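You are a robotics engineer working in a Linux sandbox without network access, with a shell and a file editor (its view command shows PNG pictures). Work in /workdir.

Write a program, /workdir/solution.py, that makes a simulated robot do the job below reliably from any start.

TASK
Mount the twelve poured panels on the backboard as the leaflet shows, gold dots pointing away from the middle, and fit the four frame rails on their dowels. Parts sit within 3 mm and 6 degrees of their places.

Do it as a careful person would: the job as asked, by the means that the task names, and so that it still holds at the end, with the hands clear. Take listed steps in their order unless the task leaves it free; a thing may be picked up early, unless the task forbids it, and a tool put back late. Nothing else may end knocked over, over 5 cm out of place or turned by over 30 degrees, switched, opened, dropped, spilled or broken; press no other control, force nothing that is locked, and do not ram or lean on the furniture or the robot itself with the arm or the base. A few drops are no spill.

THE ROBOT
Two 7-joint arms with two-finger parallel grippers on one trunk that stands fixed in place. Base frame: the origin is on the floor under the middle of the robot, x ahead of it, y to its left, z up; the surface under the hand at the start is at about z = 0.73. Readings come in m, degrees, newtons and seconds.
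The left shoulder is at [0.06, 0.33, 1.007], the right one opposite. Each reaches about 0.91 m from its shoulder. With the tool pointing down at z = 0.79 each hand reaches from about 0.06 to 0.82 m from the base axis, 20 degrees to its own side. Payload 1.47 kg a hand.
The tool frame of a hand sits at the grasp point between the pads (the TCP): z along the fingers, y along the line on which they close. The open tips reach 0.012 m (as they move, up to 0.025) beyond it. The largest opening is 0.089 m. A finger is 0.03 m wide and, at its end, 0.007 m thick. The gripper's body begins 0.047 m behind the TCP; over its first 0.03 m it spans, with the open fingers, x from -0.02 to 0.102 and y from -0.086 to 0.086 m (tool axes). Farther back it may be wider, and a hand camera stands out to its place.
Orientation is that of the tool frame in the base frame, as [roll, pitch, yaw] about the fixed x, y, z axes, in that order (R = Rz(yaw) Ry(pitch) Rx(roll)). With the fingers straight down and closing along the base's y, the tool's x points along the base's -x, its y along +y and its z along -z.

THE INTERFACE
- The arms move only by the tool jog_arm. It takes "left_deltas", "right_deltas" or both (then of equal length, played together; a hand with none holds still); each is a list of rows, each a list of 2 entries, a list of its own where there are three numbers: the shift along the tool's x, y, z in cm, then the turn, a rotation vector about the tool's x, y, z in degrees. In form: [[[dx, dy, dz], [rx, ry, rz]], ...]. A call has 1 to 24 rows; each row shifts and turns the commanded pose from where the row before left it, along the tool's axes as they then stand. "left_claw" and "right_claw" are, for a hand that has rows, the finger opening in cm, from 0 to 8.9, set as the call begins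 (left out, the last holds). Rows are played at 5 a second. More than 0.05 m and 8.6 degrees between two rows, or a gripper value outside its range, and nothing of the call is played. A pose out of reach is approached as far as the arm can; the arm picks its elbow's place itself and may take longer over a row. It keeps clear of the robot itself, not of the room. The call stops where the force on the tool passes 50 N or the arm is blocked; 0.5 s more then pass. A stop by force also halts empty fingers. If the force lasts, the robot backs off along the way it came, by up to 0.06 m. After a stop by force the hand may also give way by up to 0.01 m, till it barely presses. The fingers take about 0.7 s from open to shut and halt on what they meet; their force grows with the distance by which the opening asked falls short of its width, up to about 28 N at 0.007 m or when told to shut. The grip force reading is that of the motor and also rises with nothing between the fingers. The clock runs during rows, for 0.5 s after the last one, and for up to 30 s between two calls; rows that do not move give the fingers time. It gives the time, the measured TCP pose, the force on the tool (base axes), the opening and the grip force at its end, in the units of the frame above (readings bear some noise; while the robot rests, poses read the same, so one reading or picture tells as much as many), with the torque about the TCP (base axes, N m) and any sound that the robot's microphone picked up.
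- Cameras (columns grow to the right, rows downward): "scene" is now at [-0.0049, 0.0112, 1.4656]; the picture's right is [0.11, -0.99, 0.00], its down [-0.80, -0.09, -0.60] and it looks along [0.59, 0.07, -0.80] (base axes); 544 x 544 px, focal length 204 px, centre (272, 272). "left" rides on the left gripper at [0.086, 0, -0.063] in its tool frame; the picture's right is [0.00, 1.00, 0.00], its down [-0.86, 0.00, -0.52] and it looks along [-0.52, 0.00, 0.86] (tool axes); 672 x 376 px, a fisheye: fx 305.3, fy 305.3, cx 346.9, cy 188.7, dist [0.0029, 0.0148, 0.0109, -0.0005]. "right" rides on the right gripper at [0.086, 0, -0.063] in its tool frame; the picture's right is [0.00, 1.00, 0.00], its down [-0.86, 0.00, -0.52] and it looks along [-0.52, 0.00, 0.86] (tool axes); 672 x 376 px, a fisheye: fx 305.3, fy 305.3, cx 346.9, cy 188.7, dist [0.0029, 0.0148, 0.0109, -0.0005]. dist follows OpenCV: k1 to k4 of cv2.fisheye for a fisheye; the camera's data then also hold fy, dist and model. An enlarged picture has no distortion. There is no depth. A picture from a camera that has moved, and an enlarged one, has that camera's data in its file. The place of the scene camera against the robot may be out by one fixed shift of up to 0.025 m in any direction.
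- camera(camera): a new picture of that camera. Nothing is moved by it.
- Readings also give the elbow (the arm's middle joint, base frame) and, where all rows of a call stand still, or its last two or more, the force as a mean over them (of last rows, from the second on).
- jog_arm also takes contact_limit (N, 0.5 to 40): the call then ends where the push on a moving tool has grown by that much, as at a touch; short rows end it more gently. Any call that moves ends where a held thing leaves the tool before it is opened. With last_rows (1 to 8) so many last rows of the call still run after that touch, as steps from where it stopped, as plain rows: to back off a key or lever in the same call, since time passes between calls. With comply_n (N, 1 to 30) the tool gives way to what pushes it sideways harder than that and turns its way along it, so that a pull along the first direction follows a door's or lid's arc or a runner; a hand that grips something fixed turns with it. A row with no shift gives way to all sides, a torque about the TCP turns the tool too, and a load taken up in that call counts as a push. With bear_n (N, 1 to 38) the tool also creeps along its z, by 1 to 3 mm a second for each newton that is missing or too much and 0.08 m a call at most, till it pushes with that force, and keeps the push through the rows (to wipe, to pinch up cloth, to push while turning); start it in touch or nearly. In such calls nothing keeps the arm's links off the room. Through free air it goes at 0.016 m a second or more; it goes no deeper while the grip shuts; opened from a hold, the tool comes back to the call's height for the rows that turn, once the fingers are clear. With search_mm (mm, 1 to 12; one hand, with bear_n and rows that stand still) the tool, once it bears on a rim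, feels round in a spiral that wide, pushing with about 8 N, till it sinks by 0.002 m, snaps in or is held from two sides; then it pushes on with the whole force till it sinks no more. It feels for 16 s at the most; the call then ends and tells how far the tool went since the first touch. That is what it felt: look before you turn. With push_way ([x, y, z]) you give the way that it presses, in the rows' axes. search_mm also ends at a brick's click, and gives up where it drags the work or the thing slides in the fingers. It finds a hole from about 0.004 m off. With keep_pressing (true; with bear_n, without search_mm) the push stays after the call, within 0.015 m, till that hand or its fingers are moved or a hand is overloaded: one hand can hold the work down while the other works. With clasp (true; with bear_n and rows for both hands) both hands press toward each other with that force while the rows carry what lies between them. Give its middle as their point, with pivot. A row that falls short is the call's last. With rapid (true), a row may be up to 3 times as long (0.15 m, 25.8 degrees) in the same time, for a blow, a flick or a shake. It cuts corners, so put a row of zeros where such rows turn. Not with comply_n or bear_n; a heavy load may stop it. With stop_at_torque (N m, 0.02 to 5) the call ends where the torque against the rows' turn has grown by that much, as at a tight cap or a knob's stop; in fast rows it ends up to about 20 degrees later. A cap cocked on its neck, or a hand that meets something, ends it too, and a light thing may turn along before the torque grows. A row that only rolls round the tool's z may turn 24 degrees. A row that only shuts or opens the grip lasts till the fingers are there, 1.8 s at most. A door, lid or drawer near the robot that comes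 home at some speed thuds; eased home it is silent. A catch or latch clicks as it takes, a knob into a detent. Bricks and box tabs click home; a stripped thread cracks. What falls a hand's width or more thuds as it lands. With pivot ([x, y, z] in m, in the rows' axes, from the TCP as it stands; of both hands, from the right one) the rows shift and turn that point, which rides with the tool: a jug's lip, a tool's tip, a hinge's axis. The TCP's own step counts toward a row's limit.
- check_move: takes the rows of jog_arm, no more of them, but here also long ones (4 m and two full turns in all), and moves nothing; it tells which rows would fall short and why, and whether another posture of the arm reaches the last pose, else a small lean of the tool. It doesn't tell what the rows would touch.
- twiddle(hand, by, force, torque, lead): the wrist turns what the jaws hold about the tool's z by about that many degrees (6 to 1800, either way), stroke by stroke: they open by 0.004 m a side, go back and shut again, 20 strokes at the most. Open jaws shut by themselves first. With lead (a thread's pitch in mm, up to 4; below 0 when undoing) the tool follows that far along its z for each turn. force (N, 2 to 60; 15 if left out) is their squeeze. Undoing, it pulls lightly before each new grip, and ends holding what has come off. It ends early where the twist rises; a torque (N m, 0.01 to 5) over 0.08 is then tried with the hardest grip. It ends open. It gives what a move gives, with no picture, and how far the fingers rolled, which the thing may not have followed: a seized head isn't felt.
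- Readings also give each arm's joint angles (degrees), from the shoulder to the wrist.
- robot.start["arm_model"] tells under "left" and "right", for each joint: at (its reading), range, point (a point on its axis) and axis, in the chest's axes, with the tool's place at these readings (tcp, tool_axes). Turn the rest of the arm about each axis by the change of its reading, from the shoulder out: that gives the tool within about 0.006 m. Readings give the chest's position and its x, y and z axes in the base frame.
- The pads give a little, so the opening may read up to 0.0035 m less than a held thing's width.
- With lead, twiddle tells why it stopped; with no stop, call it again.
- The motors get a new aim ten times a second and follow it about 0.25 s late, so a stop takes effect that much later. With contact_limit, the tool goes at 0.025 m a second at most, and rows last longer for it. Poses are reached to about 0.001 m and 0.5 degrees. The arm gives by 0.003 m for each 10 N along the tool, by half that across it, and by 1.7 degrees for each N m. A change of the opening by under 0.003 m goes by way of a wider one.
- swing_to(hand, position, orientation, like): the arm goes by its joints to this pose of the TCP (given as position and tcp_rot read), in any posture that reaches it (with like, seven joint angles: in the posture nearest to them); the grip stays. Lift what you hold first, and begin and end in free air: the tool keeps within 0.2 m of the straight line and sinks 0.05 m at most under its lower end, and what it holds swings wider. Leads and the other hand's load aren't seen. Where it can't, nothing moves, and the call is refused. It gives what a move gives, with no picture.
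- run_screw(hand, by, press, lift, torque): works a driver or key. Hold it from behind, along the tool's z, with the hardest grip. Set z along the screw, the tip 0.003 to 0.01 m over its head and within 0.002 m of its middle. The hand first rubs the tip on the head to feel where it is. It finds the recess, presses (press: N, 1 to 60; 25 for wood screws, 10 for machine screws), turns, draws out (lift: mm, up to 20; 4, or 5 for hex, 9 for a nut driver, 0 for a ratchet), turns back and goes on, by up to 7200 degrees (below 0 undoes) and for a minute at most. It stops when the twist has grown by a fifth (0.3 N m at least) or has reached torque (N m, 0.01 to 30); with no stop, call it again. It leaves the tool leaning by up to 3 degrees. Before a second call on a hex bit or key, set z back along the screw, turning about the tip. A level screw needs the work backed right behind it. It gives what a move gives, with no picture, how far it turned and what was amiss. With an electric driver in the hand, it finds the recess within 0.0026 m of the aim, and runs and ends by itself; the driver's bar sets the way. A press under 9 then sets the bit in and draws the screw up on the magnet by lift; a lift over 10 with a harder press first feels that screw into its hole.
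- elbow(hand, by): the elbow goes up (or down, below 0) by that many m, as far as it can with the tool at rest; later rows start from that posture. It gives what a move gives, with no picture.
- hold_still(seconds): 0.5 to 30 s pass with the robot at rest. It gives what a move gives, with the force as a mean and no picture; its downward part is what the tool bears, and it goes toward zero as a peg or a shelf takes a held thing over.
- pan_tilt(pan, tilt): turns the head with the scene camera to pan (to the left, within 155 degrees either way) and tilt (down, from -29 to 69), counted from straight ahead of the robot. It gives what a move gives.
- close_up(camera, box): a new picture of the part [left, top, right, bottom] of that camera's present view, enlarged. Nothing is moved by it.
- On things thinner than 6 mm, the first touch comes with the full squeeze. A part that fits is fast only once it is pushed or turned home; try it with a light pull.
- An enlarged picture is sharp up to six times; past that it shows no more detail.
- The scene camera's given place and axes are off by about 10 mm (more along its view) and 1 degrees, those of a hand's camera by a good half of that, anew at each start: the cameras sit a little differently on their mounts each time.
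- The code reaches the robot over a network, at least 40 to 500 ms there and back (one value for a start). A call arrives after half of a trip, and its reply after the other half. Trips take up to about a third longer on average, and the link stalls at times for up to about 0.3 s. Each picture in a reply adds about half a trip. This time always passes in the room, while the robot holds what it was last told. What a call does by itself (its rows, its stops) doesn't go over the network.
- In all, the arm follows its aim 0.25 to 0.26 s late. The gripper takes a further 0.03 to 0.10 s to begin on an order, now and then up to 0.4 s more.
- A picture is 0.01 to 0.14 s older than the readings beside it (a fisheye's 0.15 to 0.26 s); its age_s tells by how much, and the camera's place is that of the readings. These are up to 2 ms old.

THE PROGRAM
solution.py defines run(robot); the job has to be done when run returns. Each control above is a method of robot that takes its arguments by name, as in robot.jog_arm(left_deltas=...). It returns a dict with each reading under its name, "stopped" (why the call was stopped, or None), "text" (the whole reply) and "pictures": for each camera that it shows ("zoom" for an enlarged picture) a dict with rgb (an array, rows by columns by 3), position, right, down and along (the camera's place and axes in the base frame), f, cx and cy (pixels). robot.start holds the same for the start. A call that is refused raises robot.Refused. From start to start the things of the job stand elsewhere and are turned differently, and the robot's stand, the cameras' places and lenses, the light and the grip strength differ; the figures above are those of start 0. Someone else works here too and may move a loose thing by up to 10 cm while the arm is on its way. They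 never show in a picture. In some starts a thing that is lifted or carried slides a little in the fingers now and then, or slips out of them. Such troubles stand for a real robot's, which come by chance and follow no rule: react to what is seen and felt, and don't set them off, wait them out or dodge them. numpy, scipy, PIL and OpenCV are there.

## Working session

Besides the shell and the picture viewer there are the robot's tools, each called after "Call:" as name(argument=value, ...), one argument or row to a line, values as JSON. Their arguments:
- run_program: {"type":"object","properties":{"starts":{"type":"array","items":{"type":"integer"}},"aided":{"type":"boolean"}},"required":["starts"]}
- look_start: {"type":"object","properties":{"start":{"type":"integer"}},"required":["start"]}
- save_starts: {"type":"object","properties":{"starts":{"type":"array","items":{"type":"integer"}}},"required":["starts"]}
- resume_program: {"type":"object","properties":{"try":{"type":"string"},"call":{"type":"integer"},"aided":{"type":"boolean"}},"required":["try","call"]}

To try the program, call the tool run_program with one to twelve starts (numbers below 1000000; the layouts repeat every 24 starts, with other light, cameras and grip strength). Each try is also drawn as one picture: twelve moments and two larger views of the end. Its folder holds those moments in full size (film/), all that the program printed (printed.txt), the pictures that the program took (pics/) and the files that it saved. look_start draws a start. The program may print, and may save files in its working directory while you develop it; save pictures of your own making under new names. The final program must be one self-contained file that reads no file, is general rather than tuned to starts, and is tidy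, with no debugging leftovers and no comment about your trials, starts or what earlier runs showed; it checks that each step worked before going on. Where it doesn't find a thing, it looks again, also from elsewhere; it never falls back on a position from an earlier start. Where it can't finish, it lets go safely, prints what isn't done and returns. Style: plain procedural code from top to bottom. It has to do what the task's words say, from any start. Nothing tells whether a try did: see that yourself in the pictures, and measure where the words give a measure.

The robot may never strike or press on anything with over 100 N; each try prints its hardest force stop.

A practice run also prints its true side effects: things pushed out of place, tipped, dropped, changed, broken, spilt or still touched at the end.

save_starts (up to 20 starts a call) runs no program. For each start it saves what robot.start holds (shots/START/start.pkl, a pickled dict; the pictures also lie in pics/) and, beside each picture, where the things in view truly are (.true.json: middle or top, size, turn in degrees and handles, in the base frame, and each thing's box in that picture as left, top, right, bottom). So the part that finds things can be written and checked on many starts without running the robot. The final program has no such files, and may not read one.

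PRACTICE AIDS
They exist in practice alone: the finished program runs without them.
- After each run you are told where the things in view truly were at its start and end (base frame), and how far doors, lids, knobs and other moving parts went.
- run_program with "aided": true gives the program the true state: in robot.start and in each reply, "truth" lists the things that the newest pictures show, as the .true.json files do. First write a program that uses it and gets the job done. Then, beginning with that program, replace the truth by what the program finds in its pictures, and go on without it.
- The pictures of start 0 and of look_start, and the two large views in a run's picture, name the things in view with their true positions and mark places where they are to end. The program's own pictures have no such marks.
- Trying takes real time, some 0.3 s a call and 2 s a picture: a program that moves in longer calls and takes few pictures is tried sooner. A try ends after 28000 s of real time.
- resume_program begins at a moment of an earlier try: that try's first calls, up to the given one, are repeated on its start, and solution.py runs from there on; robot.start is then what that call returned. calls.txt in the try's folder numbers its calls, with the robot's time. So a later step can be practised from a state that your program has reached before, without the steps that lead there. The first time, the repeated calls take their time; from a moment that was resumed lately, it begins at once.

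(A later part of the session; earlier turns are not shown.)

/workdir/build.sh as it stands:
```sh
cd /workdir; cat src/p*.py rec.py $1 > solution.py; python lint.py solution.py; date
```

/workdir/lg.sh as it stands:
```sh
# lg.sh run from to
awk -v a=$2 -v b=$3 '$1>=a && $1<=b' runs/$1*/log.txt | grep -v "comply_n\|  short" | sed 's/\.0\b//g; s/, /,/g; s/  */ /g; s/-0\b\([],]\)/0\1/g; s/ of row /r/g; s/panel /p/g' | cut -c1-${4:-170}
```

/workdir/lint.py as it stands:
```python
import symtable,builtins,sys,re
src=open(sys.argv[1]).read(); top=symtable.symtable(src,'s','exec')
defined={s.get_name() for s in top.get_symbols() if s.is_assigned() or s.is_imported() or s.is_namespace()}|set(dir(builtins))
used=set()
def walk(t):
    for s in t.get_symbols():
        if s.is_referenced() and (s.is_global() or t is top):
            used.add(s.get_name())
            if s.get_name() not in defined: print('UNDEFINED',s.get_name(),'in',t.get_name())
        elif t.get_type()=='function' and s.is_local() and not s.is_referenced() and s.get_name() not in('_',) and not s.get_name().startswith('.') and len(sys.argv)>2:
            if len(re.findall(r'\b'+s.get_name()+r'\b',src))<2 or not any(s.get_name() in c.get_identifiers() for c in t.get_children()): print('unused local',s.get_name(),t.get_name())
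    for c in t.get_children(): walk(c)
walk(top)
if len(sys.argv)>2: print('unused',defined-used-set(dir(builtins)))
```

Call:
run_program(
  starts=[149,150,152,155,156,158,159,161,164,166,169,171],
  aided=true,
)

```text
start 149: the program did not end by itself; ended at 23691 s after 13251 calls; force stops 0; side effects: none; picture: runs/021_start149/film.png
truly, at the start (base frame, m): purple poured panel middle [0.611, -0.339, 0.749], turned 96.0 degrees; blue poured panel middle [0.734, 0.278, 0.749], turned 123.0 degrees; teal poured panel middle [0.782, -0.348, 0.746], turned -8.0 degrees; green poured panel middle [0.647, 0.265, 0.749], turned -138.0 degrees; pink poured panel middle [0.591, -0.195, 0.749], turned -90.0 degrees; black poured panel middle [0.549, 0.423, 0.749], turned -68.0 degrees; white poured panel middle [0.709, -0.423, 0.749], turned -19.0 degrees; yellow poured panel middle [0.734, 0.41, 0.749], turned 19.0 degrees; red poured panel middle [0.56, 0.261, 0.749], turned -17.0 degrees; orange poured panel middle [0.72, -0.256, 0.749], turned 77.0 degrees; brown poured panel middle [0.458, 0.358, 0.749], turned 100.0 degrees; grey poured panel middle [0.527, -0.218, 0.749], turned -94.0 degrees; long frame rail middle [0.47, 0.08, 0.755], turned -80.0 degrees; long frame rail middle [0.451, -0.246, 0.755], turned -100.0 degrees; short frame rail middle [0.671, 0.204, 0.755], turned 0.0 degrees; short frame rail middle [0.516, -0.428, 0.755], turned -175.0 degrees
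truly, at the end (base frame, m): purple poured panel middle [0.71, 0.096, 0.759], turned -90.0 degrees; blue poured panel middle [0.793, 0.04, 0.748], turned -81.0 degrees; teal poured panel middle [0.603, -0.245, 0.749], turned -90.0 degrees; green poured panel middle [0.648, 0.267, 0.749], turned -136.0 degrees; pink poured panel middle [0.646, 0.096, 0.759], turned -90.0 degrees; black poured panel middle [0.645, 0.032, 0.759], turned -90.0 degrees; white poured panel middle [0.71, -0.423, 0.749], turned -19.0 degrees; yellow poured panel middle [0.582, -0.096, 0.759], turned -90.0 degrees; red poured panel middle [0.582, 0.096, 0.759], turned -90.0 degrees; orange poured panel middle [0.581, 0.032, 0.759], turned -90.0 degrees; brown poured panel middle [0.582, -0.031, 0.759], turned -90.0 degrees; grey poured panel middle [0.68, -0.274, 0.749], turned -90.0 degrees; long frame rail middle [0.754, 0.001, 0.765], turned -90.0 degrees; long frame rail middle [0.538, 0.0, 0.765], turned -90.0 degrees; short frame rail middle [0.645, 0.14, 0.765], turned 0.0 degrees; short frame rail middle [0.646, -0.139, 0.765], turned -180.0 degrees
ere is no way to take it to its place
panel 3 of row 3: there is no way to take it to its place
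panel 3 of row 3: there is no way to take it to its place
panel 3 of row 3: there is no way to take it to its place
panel 3 of row 3: there is no way to take it to its place
panel 3 of row 3: there is no way to take it to its place
panel 4 of row 3: it isn't where it was
panel 4 of row 3: there is no way to take it to its place
panel 4 of row 3: it isn't where it was
panel 4 of row 3: there is no way to take it to its place
panel 4 of row 3: there is no way to take it to its place
panel 4 of row 3: it doesn't lie in the fingers as it should
panel 3 of row 1: it isn't where it was
panel 3 of row 1: it isn't where it was
panel 3 of row 1: it isn't where it was
panel 3 of row 1: it isn't where it was
panel 3 of row 1: it isn't where it was
panel 3 of row 1: it isn't where it was
panel 4 of row 1: there is no way to take it to its place
panel 4 of row 1: there is no way to take it to its place
panel 4 of row 1: there is no way to take it to its place
panel 4 of row 1: there is no way to take it to its place
panel 4 of row 1: there is no way to take it to its place
panel 4 of row 1: there is no way to take it to its place
panel 3 of row 2: it isn't where it was
panel 3 of row 2: it isn't where it was
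panel 3 of row 2: it isn't where it was
panel 3 of row 2: it isn't where it was
panel 3 of row 2: it isn't where it was
panel 3 of row 2: it isn't where it was
panel 4 of row 2: there is no way to take it to its place
panel 4 of row 2: a finger met something on the way down
panel 4 of row 2: there is no way to take it to its place
panel 4 of row 2: it isn't where it was
panel 4 of row 2: there is no way to take it to its place
panel 4 of row 2: there is no way to take it to its place
panel 2 of row 3: it isn't where it was
panel 2 of row 3: there is no way to take it to its place
panel 2 of row 3: there is no way to take it to its place
panel 2 of row 3: there is no way to take it to its place
panel 2 of row 3: there is no way to take it to its place
panel 2 of row 3: it isn't where it was
panel 3 of row 3: there is no way to take it to its place
panel 3 of row 3: there is no way to take it to its place
panel 3 of row 3: there is no way to take it to its place
panel 3 of row 3: there is no way to take it to its place
panel 3 of row 3: there is no way to take it to its place
panel 3 of row 3: there is no way to take it to its place
panel 4 of row 3: it isn't where it was

start 150: the program ran to its end; ended at 1467 s after 977 calls; force stops 0; side effects: none; picture: runs/021_start150/film.png
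truly, at the start (base frame, m): purple poured panel middle [0.596, -0.35, 0.749], turned 98.0 degrees; blue poured panel middle [0.735, 0.424, 0.749], turned 161.0 degrees; teal poured panel middle [0.813, -0.402, 0.749], turned -33.0 degrees; green poured panel middle [0.659, 0.447, 0.747], turned -102.0 degrees; pink poured panel middle [0.689, -0.371, 0.749], turned -17.0 degrees; black poured panel middle [0.653, 0.347, 0.749], turned -173.0 degrees; white poured panel middle [0.849, -0.274, 0.744], turned -30.0 degrees; yellow poured panel middle [0.568, 0.312, 0.749], turned -45.0 degrees; red poured panel middle [0.718, 0.276, 0.749], turned -8.0 degrees; orange poured panel middle [0.677, -0.448, 0.747], turned 172.0 degrees; brown poured panel middle [0.556, 0.412, 0.749], turned 120.0 degrees; grey poured panel middle [0.584, -0.432, 0.749], turned 162.0 degrees; long frame rail middle [0.51, 0.165, 0.755], turned -90.0 degrees; long frame rail middle [0.51, -0.165, 0.755], turned -90.0 degrees; short frame rail middle [0.849, 0.319, 0.751], turned -61.0 degrees; short frame rail middle [0.68, -0.2, 0.755], turned 0.0 degrees
truly, at the end (base frame, m): purple poured panel middle [0.759, 0.096, 0.759], turned -90.0 degrees; blue poured panel middle [0.759, 0.032, 0.759], turned -92.0 degrees; teal poured panel middle [0.759, -0.033, 0.759], turned -90.0 degrees; green poured panel middle [0.758, -0.097, 0.759], turned -90.0 degrees; pink poured panel middle [0.695, 0.096, 0.759], turned -90.0 degrees; black poured panel middle [0.695, 0.031, 0.759], turned -90.0 degrees; white poured panel middle [0.695, -0.032, 0.759], turned -90.0 degrees; yellow poured panel middle [0.695, -0.096, 0.759], turned -92.0 degrees; red poured panel middle [0.631, 0.096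, 0.759], turned -89.0 degrees; orange poured panel middle [0.631, 0.031, 0.759], turned -90.0 degrees; brown poured panel middle [0.63, -0.032, 0.759], turned -90.0 degrees; grey poured panel middle [0.631, -0.096, 0.759], turned -90.0 degrees; long frame rail middle [0.803, -0.001, 0.765], turned -90.0 degrees; long frame rail middle [0.587, 0.0, 0.765], turned 90.0 degrees; short frame rail middle [0.695, -0.14, 0.765], turned 0.0 degrees; short frame rail middle [0.696, 0.14, 0.765], turned 0.0 degrees
panel 1 of row 2: the fingers didn't close on it
panel 3 of row 2: the right hand was stopped: stopped (right hand): the held thing left the tool; the commanded pose is now the measured one
panel 3 of row 2: it isn't where it was
The panels and the rails are in their places.

start 152: the program ran to its end; ended at 1749 s after 932 calls; force stops 0; side effects: none; picture: runs/021_start152/film.png
truly, at the start (base frame, m): purple poured panel middle [0.582, -0.306, 0.749], turned -76.0 degrees; blue poured panel middle [0.835, 0.266, 0.746], turned 18.0 degrees; teal poured panel middle [0.71, -0.451, 0.747], turned 123.0 degrees; green poured panel middle [0.702, 0.447, 0.747], turned 98.0 degrees; pink poured panel middle [0.577, -0.225, 0.749], turned -107.0 degrees; black poured panel middle [0.749, 0.321, 0.749], turned 113.0 degrees; white poured panel middle [0.76, -0.358, 0.749], turned -161.0 degrees; yellow poured panel middle [0.843, 0.353, 0.744], turned 88.0 degrees; red poured panel middle [0.665, 0.265, 0.749], turned -94.0 degrees; orange poured panel middle [0.762, -0.234, 0.749], turned -175.0 degrees; brown poured panel middle [0.598, 0.428, 0.749], turned 161.0 degrees; grey poured panel middle [0.482, -0.36, 0.749], turned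 -9.0 degrees; long frame rail middle [0.51, 0.165, 0.755], turned -90.0 degrees; long frame rail middle [0.51, -0.165, 0.755], turned -90.0 degrees; short frame rail middle [0.68, 0.2, 0.755], turned 0.0 degrees; short frame rail middle [0.819, -0.262, 0.755], turned -88.0 degrees
truly, at the end (base frame, m): purple poured panel middle [0.76, 0.096, 0.759], turned -90.0 degrees; blue poured panel middle [0.76, 0.032, 0.759], turned -90.0 degrees; teal poured panel middle [0.76, -0.033, 0.759], turned -90.0 degrees; green poured panel middle [0.76, -0.097, 0.759], turned -90.0 degrees; pink poured panel middle [0.697, 0.096, 0.759], turned -90.0 degrees; black poured panel middle [0.696, 0.031, 0.759], turned -90.0 degrees; white poured panel middle [0.696, -0.032, 0.759], turned -90.0 degrees; yellow poured panel middle [0.696, -0.097, 0.759], turned -90.0 degrees; red poured panel middle [0.632, 0.095, 0.759], turned -90.0 degrees; orange poured panel middle [0.632, 0.032, 0.759], turned -90.0 degrees; brown poured panel middle [0.632, -0.032, 0.759], turned -90.0 degrees; grey poured panel middle [0.632, -0.096, 0.759], turned -90.0 degrees; long frame rail middle [0.588, -0.001, 0.765], turned 90.0 degrees; long frame rail middle [0.804, -0.001, 0.765], turned 90.0 degrees; short frame rail middle [0.696, 0.139, 0.765], turned -180.0 degrees; short frame rail middle [0.696, -0.14, 0.765], turned -180.0 degrees
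the left rail: it isn't where it was
The panels and the rails are in their places.

start 155: the program ran to its end; ended at 1549 s after 842 calls; force stops 0; side effects: none; picture: runs/021_start155/film.png
truly, at the start (base frame, m): purple poured panel middle [0.735, -0.336, 0.749], turned 96.0 degrees; blue poured panel middle [0.663, 0.528, 0.749], turned 87.0 degrees; teal poured panel middle [0.5, -0.311, 0.749], turned 98.0 degrees; green poured panel middle [0.575, 0.526, 0.749], turned 172.0 degrees; pink poured panel middle [0.609, -0.346, 0.748], turned 50.0 degrees; black poured panel middle [0.53, 0.365, 0.749], turned -87.0 degrees; white poured panel middle [0.792, -0.208, 0.745], turned 145.0 degrees; yellow poured panel middle [0.635, 0.451, 0.749], turned 108.0 degrees; red poured panel middle [0.766, 0.353, 0.749], turned 73.0 degrees; orange poured panel middle [0.652, -0.167, 0.749], turned 166.0 degrees; brown poured panel middle [0.777, 0.471, 0.747], turned -36.0 degrees; grey poured panel middle [0.629, -0.241, 0.749], turned 14.0 degrees; long frame rail middle [0.416, 0.284, 0.744], turned 92.0 degrees; long frame rail middle [0.448, -0.082, 0.755], turned 91.0 degrees; short frame rail middle [0.63, 0.3, 0.755], turned 0.0 degrees; short frame rail middle [0.591, -0.091, 0.755], turned -174.0 degrees
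truly, at the end (base frame, m): purple poured panel middle [0.71, 0.196, 0.759], turned -89.0 degrees; blue poured panel middle [0.71, 0.133, 0.759], turned -90.0 degrees; teal poured panel middle [0.71, 0.068, 0.759], turned -89.0 degrees; green poured panel middle [0.71, 0.005, 0.759], turned -91.0 degrees; pink poured panel middle [0.646, 0.197, 0.759], turned -90.0 degrees; black poured panel middle [0.646, 0.132, 0.759], turned -90.0 degrees; white poured panel middle [0.646, 0.068, 0.759], turned -92.0 degrees; yellow poured panel middle [0.646, 0.004, 0.759], turned -90.0 degrees; red poured panel middle [0.582, 0.197, 0.759], turned -90.0 degrees; orange poured panel middle [0.582, 0.133, 0.759], turned -90.0 degrees; brown poured panel middle [0.582, 0.069, 0.759], turned -90.0 degrees; grey poured panel middle [0.582, 0.004, 0.759], turned -90.0 degrees; long frame rail middle [0.754, 0.1, 0.765], turned -90.0 degrees; long frame rail middle [0.538, 0.1, 0.765], turned -90.0 degrees; short frame rail middle [0.647, -0.04, 0.765], turned 0.0 degrees; short frame rail middle [0.646, 0.241, 0.765], turned 0.0 degrees
The panels and the rails are in their places.

start 156: the program ran to its end; ended at 1282 s after 865 calls; force stops 0; side effects: none; picture: runs/021_start156/film.png
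truly, at the start (base frame, m): purple poured panel middle [0.661, -0.216, 0.749], turned -21.0 degrees; blue poured panel middle [0.755, 0.532, 0.749], turned 72.0 degrees; teal poured panel middle [0.838, -0.2, 0.745], turned 128.0 degrees; green poured panel middle [0.505, 0.511, 0.749], turned -84.0 degrees; pink poured panel middle [0.826, -0.118, 0.747], turned 87.0 degrees; black poured panel middle [0.591, 0.451, 0.749], turned -37.0 degrees; white poured panel middle [0.789, -0.317, 0.749], turned -50.0 degrees; yellow poured panel middle [0.698, 0.424, 0.749], turned 8.0 degrees; red poured panel middle [0.778, 0.369, 0.749], turned -148.0 degrees; orange poured panel middle [0.604, -0.332, 0.749], turned 174.0 degrees; brown poured panel middle [0.649, 0.529, 0.749], turned 177.0 degrees; grey poured panel middle [0.58, -0.165, 0.749], turned -177.0 degrees; long frame rail middle [0.51, 0.265, 0.755], turned -90.0 degrees; long frame rail middle [0.483, -0.188, 0.755], turned -98.0 degrees; short frame rail middle [0.68, 0.3, 0.755], turned 0.0 degrees; short frame rail middle [0.68, -0.1, 0.755], turned 0.0 degrees
truly, at the end (base frame, m): purple poured panel middle [0.76, 0.196, 0.759], turned -90.0 degrees; blue poured panel middle [0.76, 0.132, 0.759], turned -91.0 degrees; teal poured panel middle [0.759, 0.068, 0.759], turned -90.0 degrees; green poured panel middle [0.76, 0.004, 0.759], turned -89.0 degrees; pink poured panel middle [0.696, 0.196, 0.759], turned -90.0 degrees; black poured panel middle [0.696, 0.132, 0.759], turned -91.0 degrees; white poured panel middle [0.695, 0.068, 0.759], turned -90.0 degrees; yellow poured panel middle [0.695, 0.004, 0.759], turned -90.0 degrees; red poured panel middle [0.632, 0.196, 0.759], turned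 -90.0 degrees; orange poured panel middle [0.632, 0.133, 0.759], turned -90.0 degrees; brown poured panel middle [0.631, 0.069, 0.759], turned -90.0 degrees; grey poured panel middle [0.632, 0.004, 0.759], turned -90.0 degrees; long frame rail middle [0.588, 0.1, 0.765], turned 90.0 degrees; long frame rail middle [0.804, 0.1, 0.765], turned -90.0 degrees; short frame rail middle [0.697, 0.24, 0.765], turned 0.0 degrees; short frame rail middle [0.696, -0.04, 0.765], turned 0.0 degrees
The panels and the rails are in their places.

start 158: the program ran to its end; ended at 1302 s after 846 calls; force stops 0; side effects: none; picture: runs/021_start158/film.png
truly, at the start (base frame, m): purple poured panel middle [0.8, -0.156, 0.738], turned 3.0 degrees; blue poured panel middle [0.791, 0.387, 0.745], turned 113.0 degrees; teal poured panel middle [0.491, -0.323, 0.749], turned 62.0 degrees; green poured panel middle [0.756, 0.523, 0.749], turned -81.0 degrees; pink poured panel middle [0.53, -0.25, 0.749], turned -177.0 degrees; black poured panel middle [0.542, 0.302, 0.749], turned -158.0 degrees; white poured panel middle [0.7, -0.25, 0.749], turned -88.0 degrees; yellow poured panel middle [0.674, 0.348, 0.749], turned 169.0 degrees; red poured panel middle [0.766, 0.294, 0.749], turned 91.0 degrees; orange poured panel middle [0.687, -0.129, 0.749], turned 123.0 degrees; brown poured panel middle [0.572, 0.442, 0.749], turned 152.0 degrees; grey poured panel middle [0.565, -0.159, 0.749], turned 132.0 degrees; long frame rail middle [0.46, 0.265, 0.755], turned -90.0 degrees; long frame rail middle [0.409, -0.072, 0.744], turned 92.0 degrees; short frame rail middle [0.555, 0.536, 0.755], turned 14.0 degrees; short frame rail middle [0.681, -0.322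, 0.755], turned -167.0 degrees
truly, at the end (base frame, m): purple poured panel middle [0.71, 0.196, 0.759], turned -90.0 degrees; blue poured panel middle [0.71, 0.132, 0.759], turned -90.0 degrees; teal poured panel middle [0.71, 0.068, 0.759], turned -90.0 degrees; green poured panel middle [0.71, 0.003, 0.759], turned -90.0 degrees; pink poured panel middle [0.646, 0.196, 0.759], turned -90.0 degrees; black poured panel middle [0.646, 0.132, 0.759], turned -90.0 degrees; white poured panel middle [0.646, 0.068, 0.759], turned -90.0 degrees; yellow poured panel middle [0.645, 0.004, 0.759], turned -90.0 degrees; red poured panel middle [0.582, 0.196, 0.759], turned -90.0 degrees; orange poured panel middle [0.582, 0.133, 0.759], turned -90.0 degrees; brown poured panel middle [0.581, 0.069, 0.759], turned -90.0 degrees; grey poured panel middle [0.581, 0.004, 0.759], turned -90.0 degrees; long frame rail middle [0.537, 0.1, 0.765], turned 90.0 degrees; long frame rail middle [0.754, 0.1, 0.765], turned 90.0 degrees; short frame rail middle [0.647, 0.24, 0.765], turned 0.0 degrees; short frame rail middle [0.646, -0.04, 0.765], turned 0.0 degrees
The panels and the rails are in their places.

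start 159: the program ran to its end; ended at 1226 s after 804 calls; force stops 0; side effects: none; picture: runs/021_start159/film.png
truly, at the start (base frame, m): purple poured panel middle [0.694, -0.245, 0.744], turned -19.0 degrees; blue poured panel middle [0.69, 0.309, 0.745], turned 134.0 degrees; teal poured panel middle [0.512, -0.364, 0.749], turned 41.0 degrees; green poured panel middle [0.353, 0.453, 0.749], turned 93.0 degrees; pink poured panel middle [0.661, -0.151, 0.749], turned 67.0 degrees; black poured panel middle [0.43, 0.315, 0.749], turned -87.0 degrees; white poured panel middle [0.421, -0.25, 0.749], turned 59.0 degrees; yellow poured panel middle [0.659, 0.451, 0.749], turned 82.0 degrees; red poured panel middle [0.548, 0.404, 0.749], turned 95.0 degrees; orange poured panel middle [0.565, -0.215, 0.749], turned -25.0 degrees; brown poured panel middle [0.469, 0.441, 0.749], turned 141.0 degrees; grey poured panel middle [0.498, -0.289, 0.749], turned -95.0 degrees; long frame rail middle [0.36, 0.215, 0.755], turned -90.0 degrees; long frame rail middle [0.36, -0.325, 0.755], turned -91.0 degrees; short frame rail middle [0.484, 0.257, 0.755], turned -177.0 degrees; short frame rail middle [0.368, -0.05, 0.755], turned -99.0 degrees
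truly, at the end (base frame, m): purple poured panel middle [0.61, 0.146, 0.759], turned -90.0 degrees; blue poured panel middle [0.61, 0.082, 0.759], turned -90.0 degrees; teal poured panel middle [0.61, 0.019, 0.759], turned -90.0 degrees; green poured panel middle [0.61, -0.046, 0.759], turned -90.0 degrees; pink poured panel middle [0.546, 0.146, 0.759], turned -90.0 degrees; black poured panel middle [0.546, 0.082, 0.759], turned -90.0 degrees; white poured panel middle [0.546, 0.019, 0.759], turned -90.0 degrees; yellow poured panel middle [0.546, -0.046, 0.759], turned -90.0 degrees; red poured panel middle [0.482, 0.146, 0.759], turned -90.0 degrees; orange poured panel middle [0.482, 0.083, 0.759], turned -90.0 degrees; brown poured panel middle [0.482, 0.018, 0.759], turned -90.0 degrees; grey poured panel middle [0.482, -0.045, 0.759], turned -90.0 degrees; long frame rail middle [0.438, 0.051, 0.765], turned -90.0 degrees; long frame rail middle [0.654, 0.05, 0.765], turned -90.0 degrees; short frame rail middle [0.546, -0.09, 0.765], turned 180.0 degrees; short frame rail middle [0.546, 0.19, 0.765], turned 180.0 degrees
The panels and the rails are in their places.

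start 161: the program ran to its end; ended at 1779 s after 1004 calls; force stops 0; side effects: none; picture: runs/021_start161/film.png
truly, at the start (base frame, m): purple poured panel middle [0.577, -0.256, 0.749], turned 176.0 degrees; blue poured panel middle [0.797, 0.412, 0.744], turned -33.0 degrees; teal poured panel middle [0.63, -0.347, 0.747], turned 17.0 degrees; green poured panel middle [0.752, 0.53, 0.749], turned 154.0 degrees; pink poured panel middle [0.522, -0.333, 0.749], turned -143.0 degrees; black poured panel middle [0.53, 0.365, 0.749], turned -87.0 degrees; white poured panel middle [0.703, -0.275, 0.749], turned -97.0 degrees; yellow poured panel middle [0.618, 0.512, 0.749], turned 126.0 degrees; red poured panel middle [0.65, 0.351, 0.749], turned 5.0 degrees; orange poured panel middle [0.753, -0.156, 0.749], turned -103.0 degrees; brown poured panel middle [0.529, 0.495, 0.749], turned -156.0 degrees; grey poured panel middle [0.549, -0.175, 0.749], turned 3.0 degrees; long frame rail middle [0.412, 0.351, 0.739], turned 89.0 degrees; long frame rail middle [0.46, -0.065, 0.755], turned -90.0 degrees; short frame rail middle [0.626, 0.273, 0.755], turned -179.0 degrees; short frame rail middle [0.63, -0.1, 0.755], turned 0.0 degrees
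truly, at the end (base frame, m): purple poured panel middle [0.71, 0.196, 0.759], turned -90.0 degrees; blue poured panel middle [0.71, 0.132, 0.759], turned -91.0 degrees; teal poured panel middle [0.71, 0.067, 0.759], turned -90.0 degrees; green poured panel middle [0.71, 0.004, 0.759], turned -90.0 degrees; pink poured panel middle [0.646, 0.196, 0.759], turned -90.0 degrees; black poured panel middle [0.646, 0.132, 0.759], turned -90.0 degrees; white poured panel middle [0.646, 0.068, 0.759], turned -90.0 degrees; yellow poured panel middle [0.646, 0.003, 0.759], turned -90.0 degrees; red poured panel middle [0.582, 0.196, 0.759], turned -90.0 degrees; orange poured panel middle [0.582, 0.131, 0.759], turned -90.0 degrees; brown poured panel middle [0.582, 0.067, 0.759], turned -90.0 degrees; grey poured panel middle [0.582, 0.003, 0.759], turned -90.0 degrees; long frame rail middle [0.538, 0.099, 0.765], turned -90.0 degrees; long frame rail middle [0.754, 0.099, 0.765], turned 90.0 degrees; short frame rail middle [0.646, -0.04, 0.765], turned 0.0 degrees; short frame rail middle [0.646, 0.239, 0.765], turned 180.0 degrees
panel 3 of row 1: the fingers didn't close on it
the right rail: a finger met something on the way down
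The panels and the rails are in their places.

start 164: the program ran to its end; ended at 1778 s after 1007 calls; force stops 0; side effects: none; picture: runs/021_start164/film.png
truly, at the start (base frame, m): purple poured panel middle [0.567, -0.154, 0.749], turned 161.0 degrees; blue poured panel middle [0.664, 0.476, 0.749], turned -178.0 degrees; teal poured panel middle [0.483, -0.388, 0.749], turned -8.0 degrees; green poured panel middle [0.579, 0.435, 0.749], turned -160.0 degrees; pink poured panel middle [0.48, -0.3, 0.749], turned -177.0 degrees; black poured panel middle [0.583, 0.322, 0.749], turned -142.0 degrees; white poured panel middle [0.612, -0.287, 0.749], turned -110.0 degrees; yellow poured panel middle [0.705, 0.404, 0.749], turned 102.0 degrees; red poured panel middle [0.395, 0.439, 0.749], turned -116.0 degrees; orange poured panel middle [0.733, -0.209, 0.746], turned 35.0 degrees; brown poured panel middle [0.481, 0.474, 0.749], turned 81.0 degrees; grey poured panel middle [0.486, -0.172, 0.749], turned 54.0 degrees; long frame rail middle [0.41, 0.215, 0.755], turned -90.0 degrees; long frame rail middle [0.402, -0.225, 0.755], turned -84.0 degrees; short frame rail middle [0.58, 0.25, 0.755], turned 0.0 degrees; short frame rail middle [0.651, -0.425, 0.739], turned 2.0 degrees
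truly, at the end (base frame, m): purple poured panel middle [0.66, 0.147, 0.759], turned -90.0 degrees; blue poured panel middle [0.66, 0.083, 0.759], turned -90.0 degrees; teal poured panel middle [0.66, 0.018, 0.759], turned -90.0 degrees; green poured panel middle [0.66, -0.045, 0.759], turned -90.0 degrees; pink poured panel middle [0.596, 0.147, 0.759], turned -90.0 degrees; black poured panel middle [0.596, 0.083, 0.759], turned -90.0 degrees; white poured panel middle [0.596, 0.018, 0.759], turned -90.0 degrees; yellow poured panel middle [0.596, -0.046, 0.759], turned -90.0 degrees; red poured panel middle [0.532, 0.146, 0.759], turned -90.0 degrees; orange poured panel middle [0.532, 0.083, 0.759], turned -90.0 degrees; brown poured panel middle [0.532, 0.019, 0.759], turned -90.0 degrees; grey poured panel middle [0.532, -0.046, 0.759], turned -90.0 degrees; long frame rail middle [0.704, 0.05, 0.765], turned 90.0 degrees; long frame rail middle [0.488, 0.051, 0.765], turned -90.0 degrees; short frame rail middle [0.596, 0.19, 0.765], turned 0.0 degrees; short frame rail middle [0.596, -0.09, 0.765], turned 180.0 degrees
panel 2 of row 1: the left hand was stopped: stopped (left hand): the held thing left the tool; the commanded pose is now the measured one
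panel 3 of row 3: the left hand was stopped: stopped (left hand): the held thing left the tool; the commanded pose is now the measured one
panel 3 of row 3: it has slipped out
panel 3 of row 3: the left hand was stopped: stopped (left hand): the held thing left the tool; the commanded pose is now the measured one
the right rail: a finger met something on the way down
the near rail: it didn't come up in the fingers
The panels and the rails are in their places.

start 166: the program ran to its end; ended at 2060 s after 1109 calls; force stops 0; side effects: none; picture: runs/021_start166/film.png
truly, at the start (base frame, m): purple poured panel middle [0.584, -0.198, 0.749], turned -177.0 degrees; blue poured panel middle [0.615, 0.247, 0.749], turned 100.0 degrees; teal poured panel middle [0.623, -0.333, 0.749], turned -156.0 degrees; green poured panel middle [0.525, 0.333, 0.749], turned 85.0 degrees; pink poured panel middle [0.778, -0.315, 0.746], turned 90.0 degrees; black poured panel middle [0.441, 0.446, 0.749], turned -118.0 degrees; white poured panel middle [0.541, -0.309, 0.749], turned 94.0 degrees; yellow poured panel middle [0.721, 0.484, 0.749], turned -141.0 degrees; red poured panel middle [0.59, 0.483, 0.749], turned 96.0 degrees; orange poured panel middle [0.702, -0.314, 0.749], turned 9.0 degrees; brown poured panel middle [0.741, 0.282, 0.749], turned -177.0 degrees; grey poured panel middle [0.45, -0.314, 0.749], turned 33.0 degrees; long frame rail middle [0.46, 0.215, 0.755], turned -90.0 degrees; long frame rail middle [0.46, -0.115, 0.755], turned -90.0 degrees; short frame rail middle [0.806, 0.418, 0.739], turned 83.0 degrees; short frame rail middle [0.63, -0.15, 0.755], turned 0.0 degrees
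truly, at the end (base frame, m): purple poured panel middle [0.709, 0.147, 0.759], turned -90.0 degrees; blue poured panel middle [0.709, 0.083, 0.759], turned -90.0 degrees; teal poured panel middle [0.709, 0.019, 0.759], turned -90.0 degrees; green poured panel middle [0.709, -0.045, 0.759], turned -90.0 degrees; pink poured panel middle [0.645, 0.146, 0.759], turned -90.0 degrees; black poured panel middle [0.645, 0.083, 0.759], turned -90.0 degrees; white poured panel middle [0.646, 0.018, 0.759], turned -90.0 degrees; yellow poured panel middle [0.645, -0.046, 0.759], turned -90.0 degrees; red poured panel middle [0.581, 0.146, 0.759], turned -90.0 degrees; orange poured panel middle [0.581, 0.082, 0.759], turned -90.0 degrees; brown poured panel middle [0.581, 0.018, 0.759], turned -90.0 degrees; grey poured panel middle [0.582, -0.046, 0.759], turned -90.0 degrees; long frame rail middle [0.754, 0.05, 0.765], turned -90.0 degrees; long frame rail middle [0.538, 0.05, 0.765], turned 90.0 degrees; short frame rail middle [0.646, -0.09, 0.765], turned 180.0 degrees; short frame rail middle [0.645, 0.19, 0.765], turned 0.0 degrees
panel 3 of row 2: the fingers didn't close on it
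the right rail: a finger met something on the way down
the right rail: a finger met something on the way down
The panels and the rails are in their places.

start 169: the program ran to its end; ended at 1396 s after 888 calls; force stops 0; side effects: none; picture: runs/021_start169/film.png
truly, at the start (base frame, m): purple poured panel middle [0.57, -0.323, 0.749], turned 77.0 degrees; blue poured panel middle [0.588, 0.533, 0.749], turned -1.0 degrees; teal poured panel middle [0.751, -0.104, 0.749], turned 4.0 degrees; green poured panel middle [0.787, 0.371, 0.745], turned 131.0 degrees; pink poured panel middle [0.555, -0.215, 0.749], turned -160.0 degrees; black poured panel middle [0.596, 0.442, 0.749], turned -56.0 degrees; white poured panel middle [0.747, -0.193, 0.749], turned -160.0 degrees; yellow poured panel middle [0.762, 0.474, 0.749], turned 26.0 degrees; red poured panel middle [0.677, 0.546, 0.747], turned 4.0 degrees; orange poured panel middle [0.644, -0.173, 0.749], turned -23.0 degrees; brown poured panel middle [0.498, 0.484, 0.749], turned 153.0 degrees; grey poured panel middle [0.45, -0.309, 0.749], turned -158.0 degrees; long frame rail middle [0.551, 0.36, 0.755], turned 6.0 degrees; long frame rail middle [0.46, -0.065, 0.755], turned -90.0 degrees; short frame rail middle [0.63, 0.3, 0.755], turned 0.0 degrees; short frame rail middle [0.712, -0.316, 0.755], turned -2.0 degrees
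truly, at the end (base frame, m): purple poured panel middle [0.71, 0.197, 0.759], turned -90.0 degrees; blue poured panel middle [0.709, 0.133, 0.759], turned -90.0 degrees; teal poured panel middle [0.709, 0.069, 0.759], turned -90.0 degrees; green poured panel middle [0.71, 0.005, 0.759], turned -90.0 degrees; pink poured panel middle [0.645, 0.196, 0.759], turned -90.0 degrees; black poured panel middle [0.645, 0.133, 0.759], turned -90.0 degrees; white poured panel middle [0.646, 0.069, 0.759], turned -90.0 degrees; yellow poured panel middle [0.646, 0.004, 0.759], turned -90.0 degrees; red poured panel middle [0.581, 0.196, 0.759], turned -90.0 degrees; orange poured panel middle [0.581, 0.132, 0.759], turned -90.0 degrees; brown poured panel middle [0.582, 0.068, 0.759], turned -90.0 degrees; grey poured panel middle [0.582, 0.004, 0.759], turned -90.0 degrees; long frame rail middle [0.538, 0.099, 0.765], turned -90.0 degrees; long frame rail middle [0.754, 0.1, 0.765], turned 90.0 degrees; short frame rail middle [0.646, 0.241, 0.765], turned 0.0 degrees; short frame rail middle [0.647, -0.04, 0.765], turned 0.0 degrees
panel 1 of row 2: it didn't come up in the fingers
The panels and the rails are in their places.

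start 171: the program ran to its end; ended at 1546 s after 828 calls; force stops 0; side effects: none; picture: runs/021_start171/film.png
truly, at the start (base frame, m): purple poured panel middle [0.547, -0.38, 0.749], turned -77.0 degrees; blue poured panel middle [0.6, 0.315, 0.749], turned 2.0 degrees; teal poured panel middle [0.377, -0.375, 0.749], turned -101.0 degrees; green poured panel middle [0.701, 0.35, 0.744], turned 143.0 degrees; pink poured panel middle [0.631, -0.216, 0.749], turned 146.0 degrees; black poured panel middle [0.336, 0.433, 0.749], turned -24.0 degrees; white poured panel middle [0.652, -0.381, 0.749], turned 11.0 degrees; yellow poured panel middle [0.595, 0.444, 0.749], turned -84.0 degrees; red poured panel middle [0.413, 0.395, 0.749], turned -90.0 degrees; orange poured panel middle [0.7, -0.302, 0.744], turned 31.0 degrees; brown poured panel middle [0.464, 0.499, 0.747], turned -166.0 degrees; grey poured panel middle [0.514, -0.3, 0.749], turned -14.0 degrees; long frame rail middle [0.36, 0.215, 0.755], turned -90.0 degrees; long frame rail middle [0.36, -0.115, 0.755], turned -90.0 degrees; short frame rail middle [0.53, 0.25, 0.755], turned 0.0 degrees; short frame rail middle [0.482, -0.174, 0.755], turned -6.0 degrees
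truly, at the end (base frame, m): purple poured panel middle [0.61, 0.145, 0.759], turned -90.0 degrees; blue poured panel middle [0.61, 0.082, 0.759], turned -90.0 degrees; teal poured panel middle [0.61, 0.017, 0.759], turned -90.0 degrees; green poured panel middle [0.61, -0.046, 0.759], turned -90.0 degrees; pink poured panel middle [0.546, 0.146, 0.759], turned -90.0 degrees; black poured panel middle [0.546, 0.081, 0.759], turned -90.0 degrees; white poured panel middle [0.546, 0.017, 0.759], turned -90.0 degrees; yellow poured panel middle [0.546, -0.047, 0.759], turned -90.0 degrees; red poured panel middle [0.482, 0.145, 0.759], turned -90.0 degrees; orange poured panel middle [0.482, 0.082, 0.759], turned -90.0 degrees; brown poured panel middle [0.482, 0.018, 0.759], turned -90.0 degrees; grey poured panel middle [0.482, -0.047, 0.759], turned -90.0 degrees; long frame rail middle [0.654, 0.05, 0.765], turned -90.0 degrees; long frame rail middle [0.438, 0.049, 0.765], turned 90.0 degrees; short frame rail middle [0.546, 0.189, 0.765], turned 0.0 degrees; short frame rail middle [0.546, -0.091, 0.765], turned 0.0 degrees
The panels and the rails are in their places.
```

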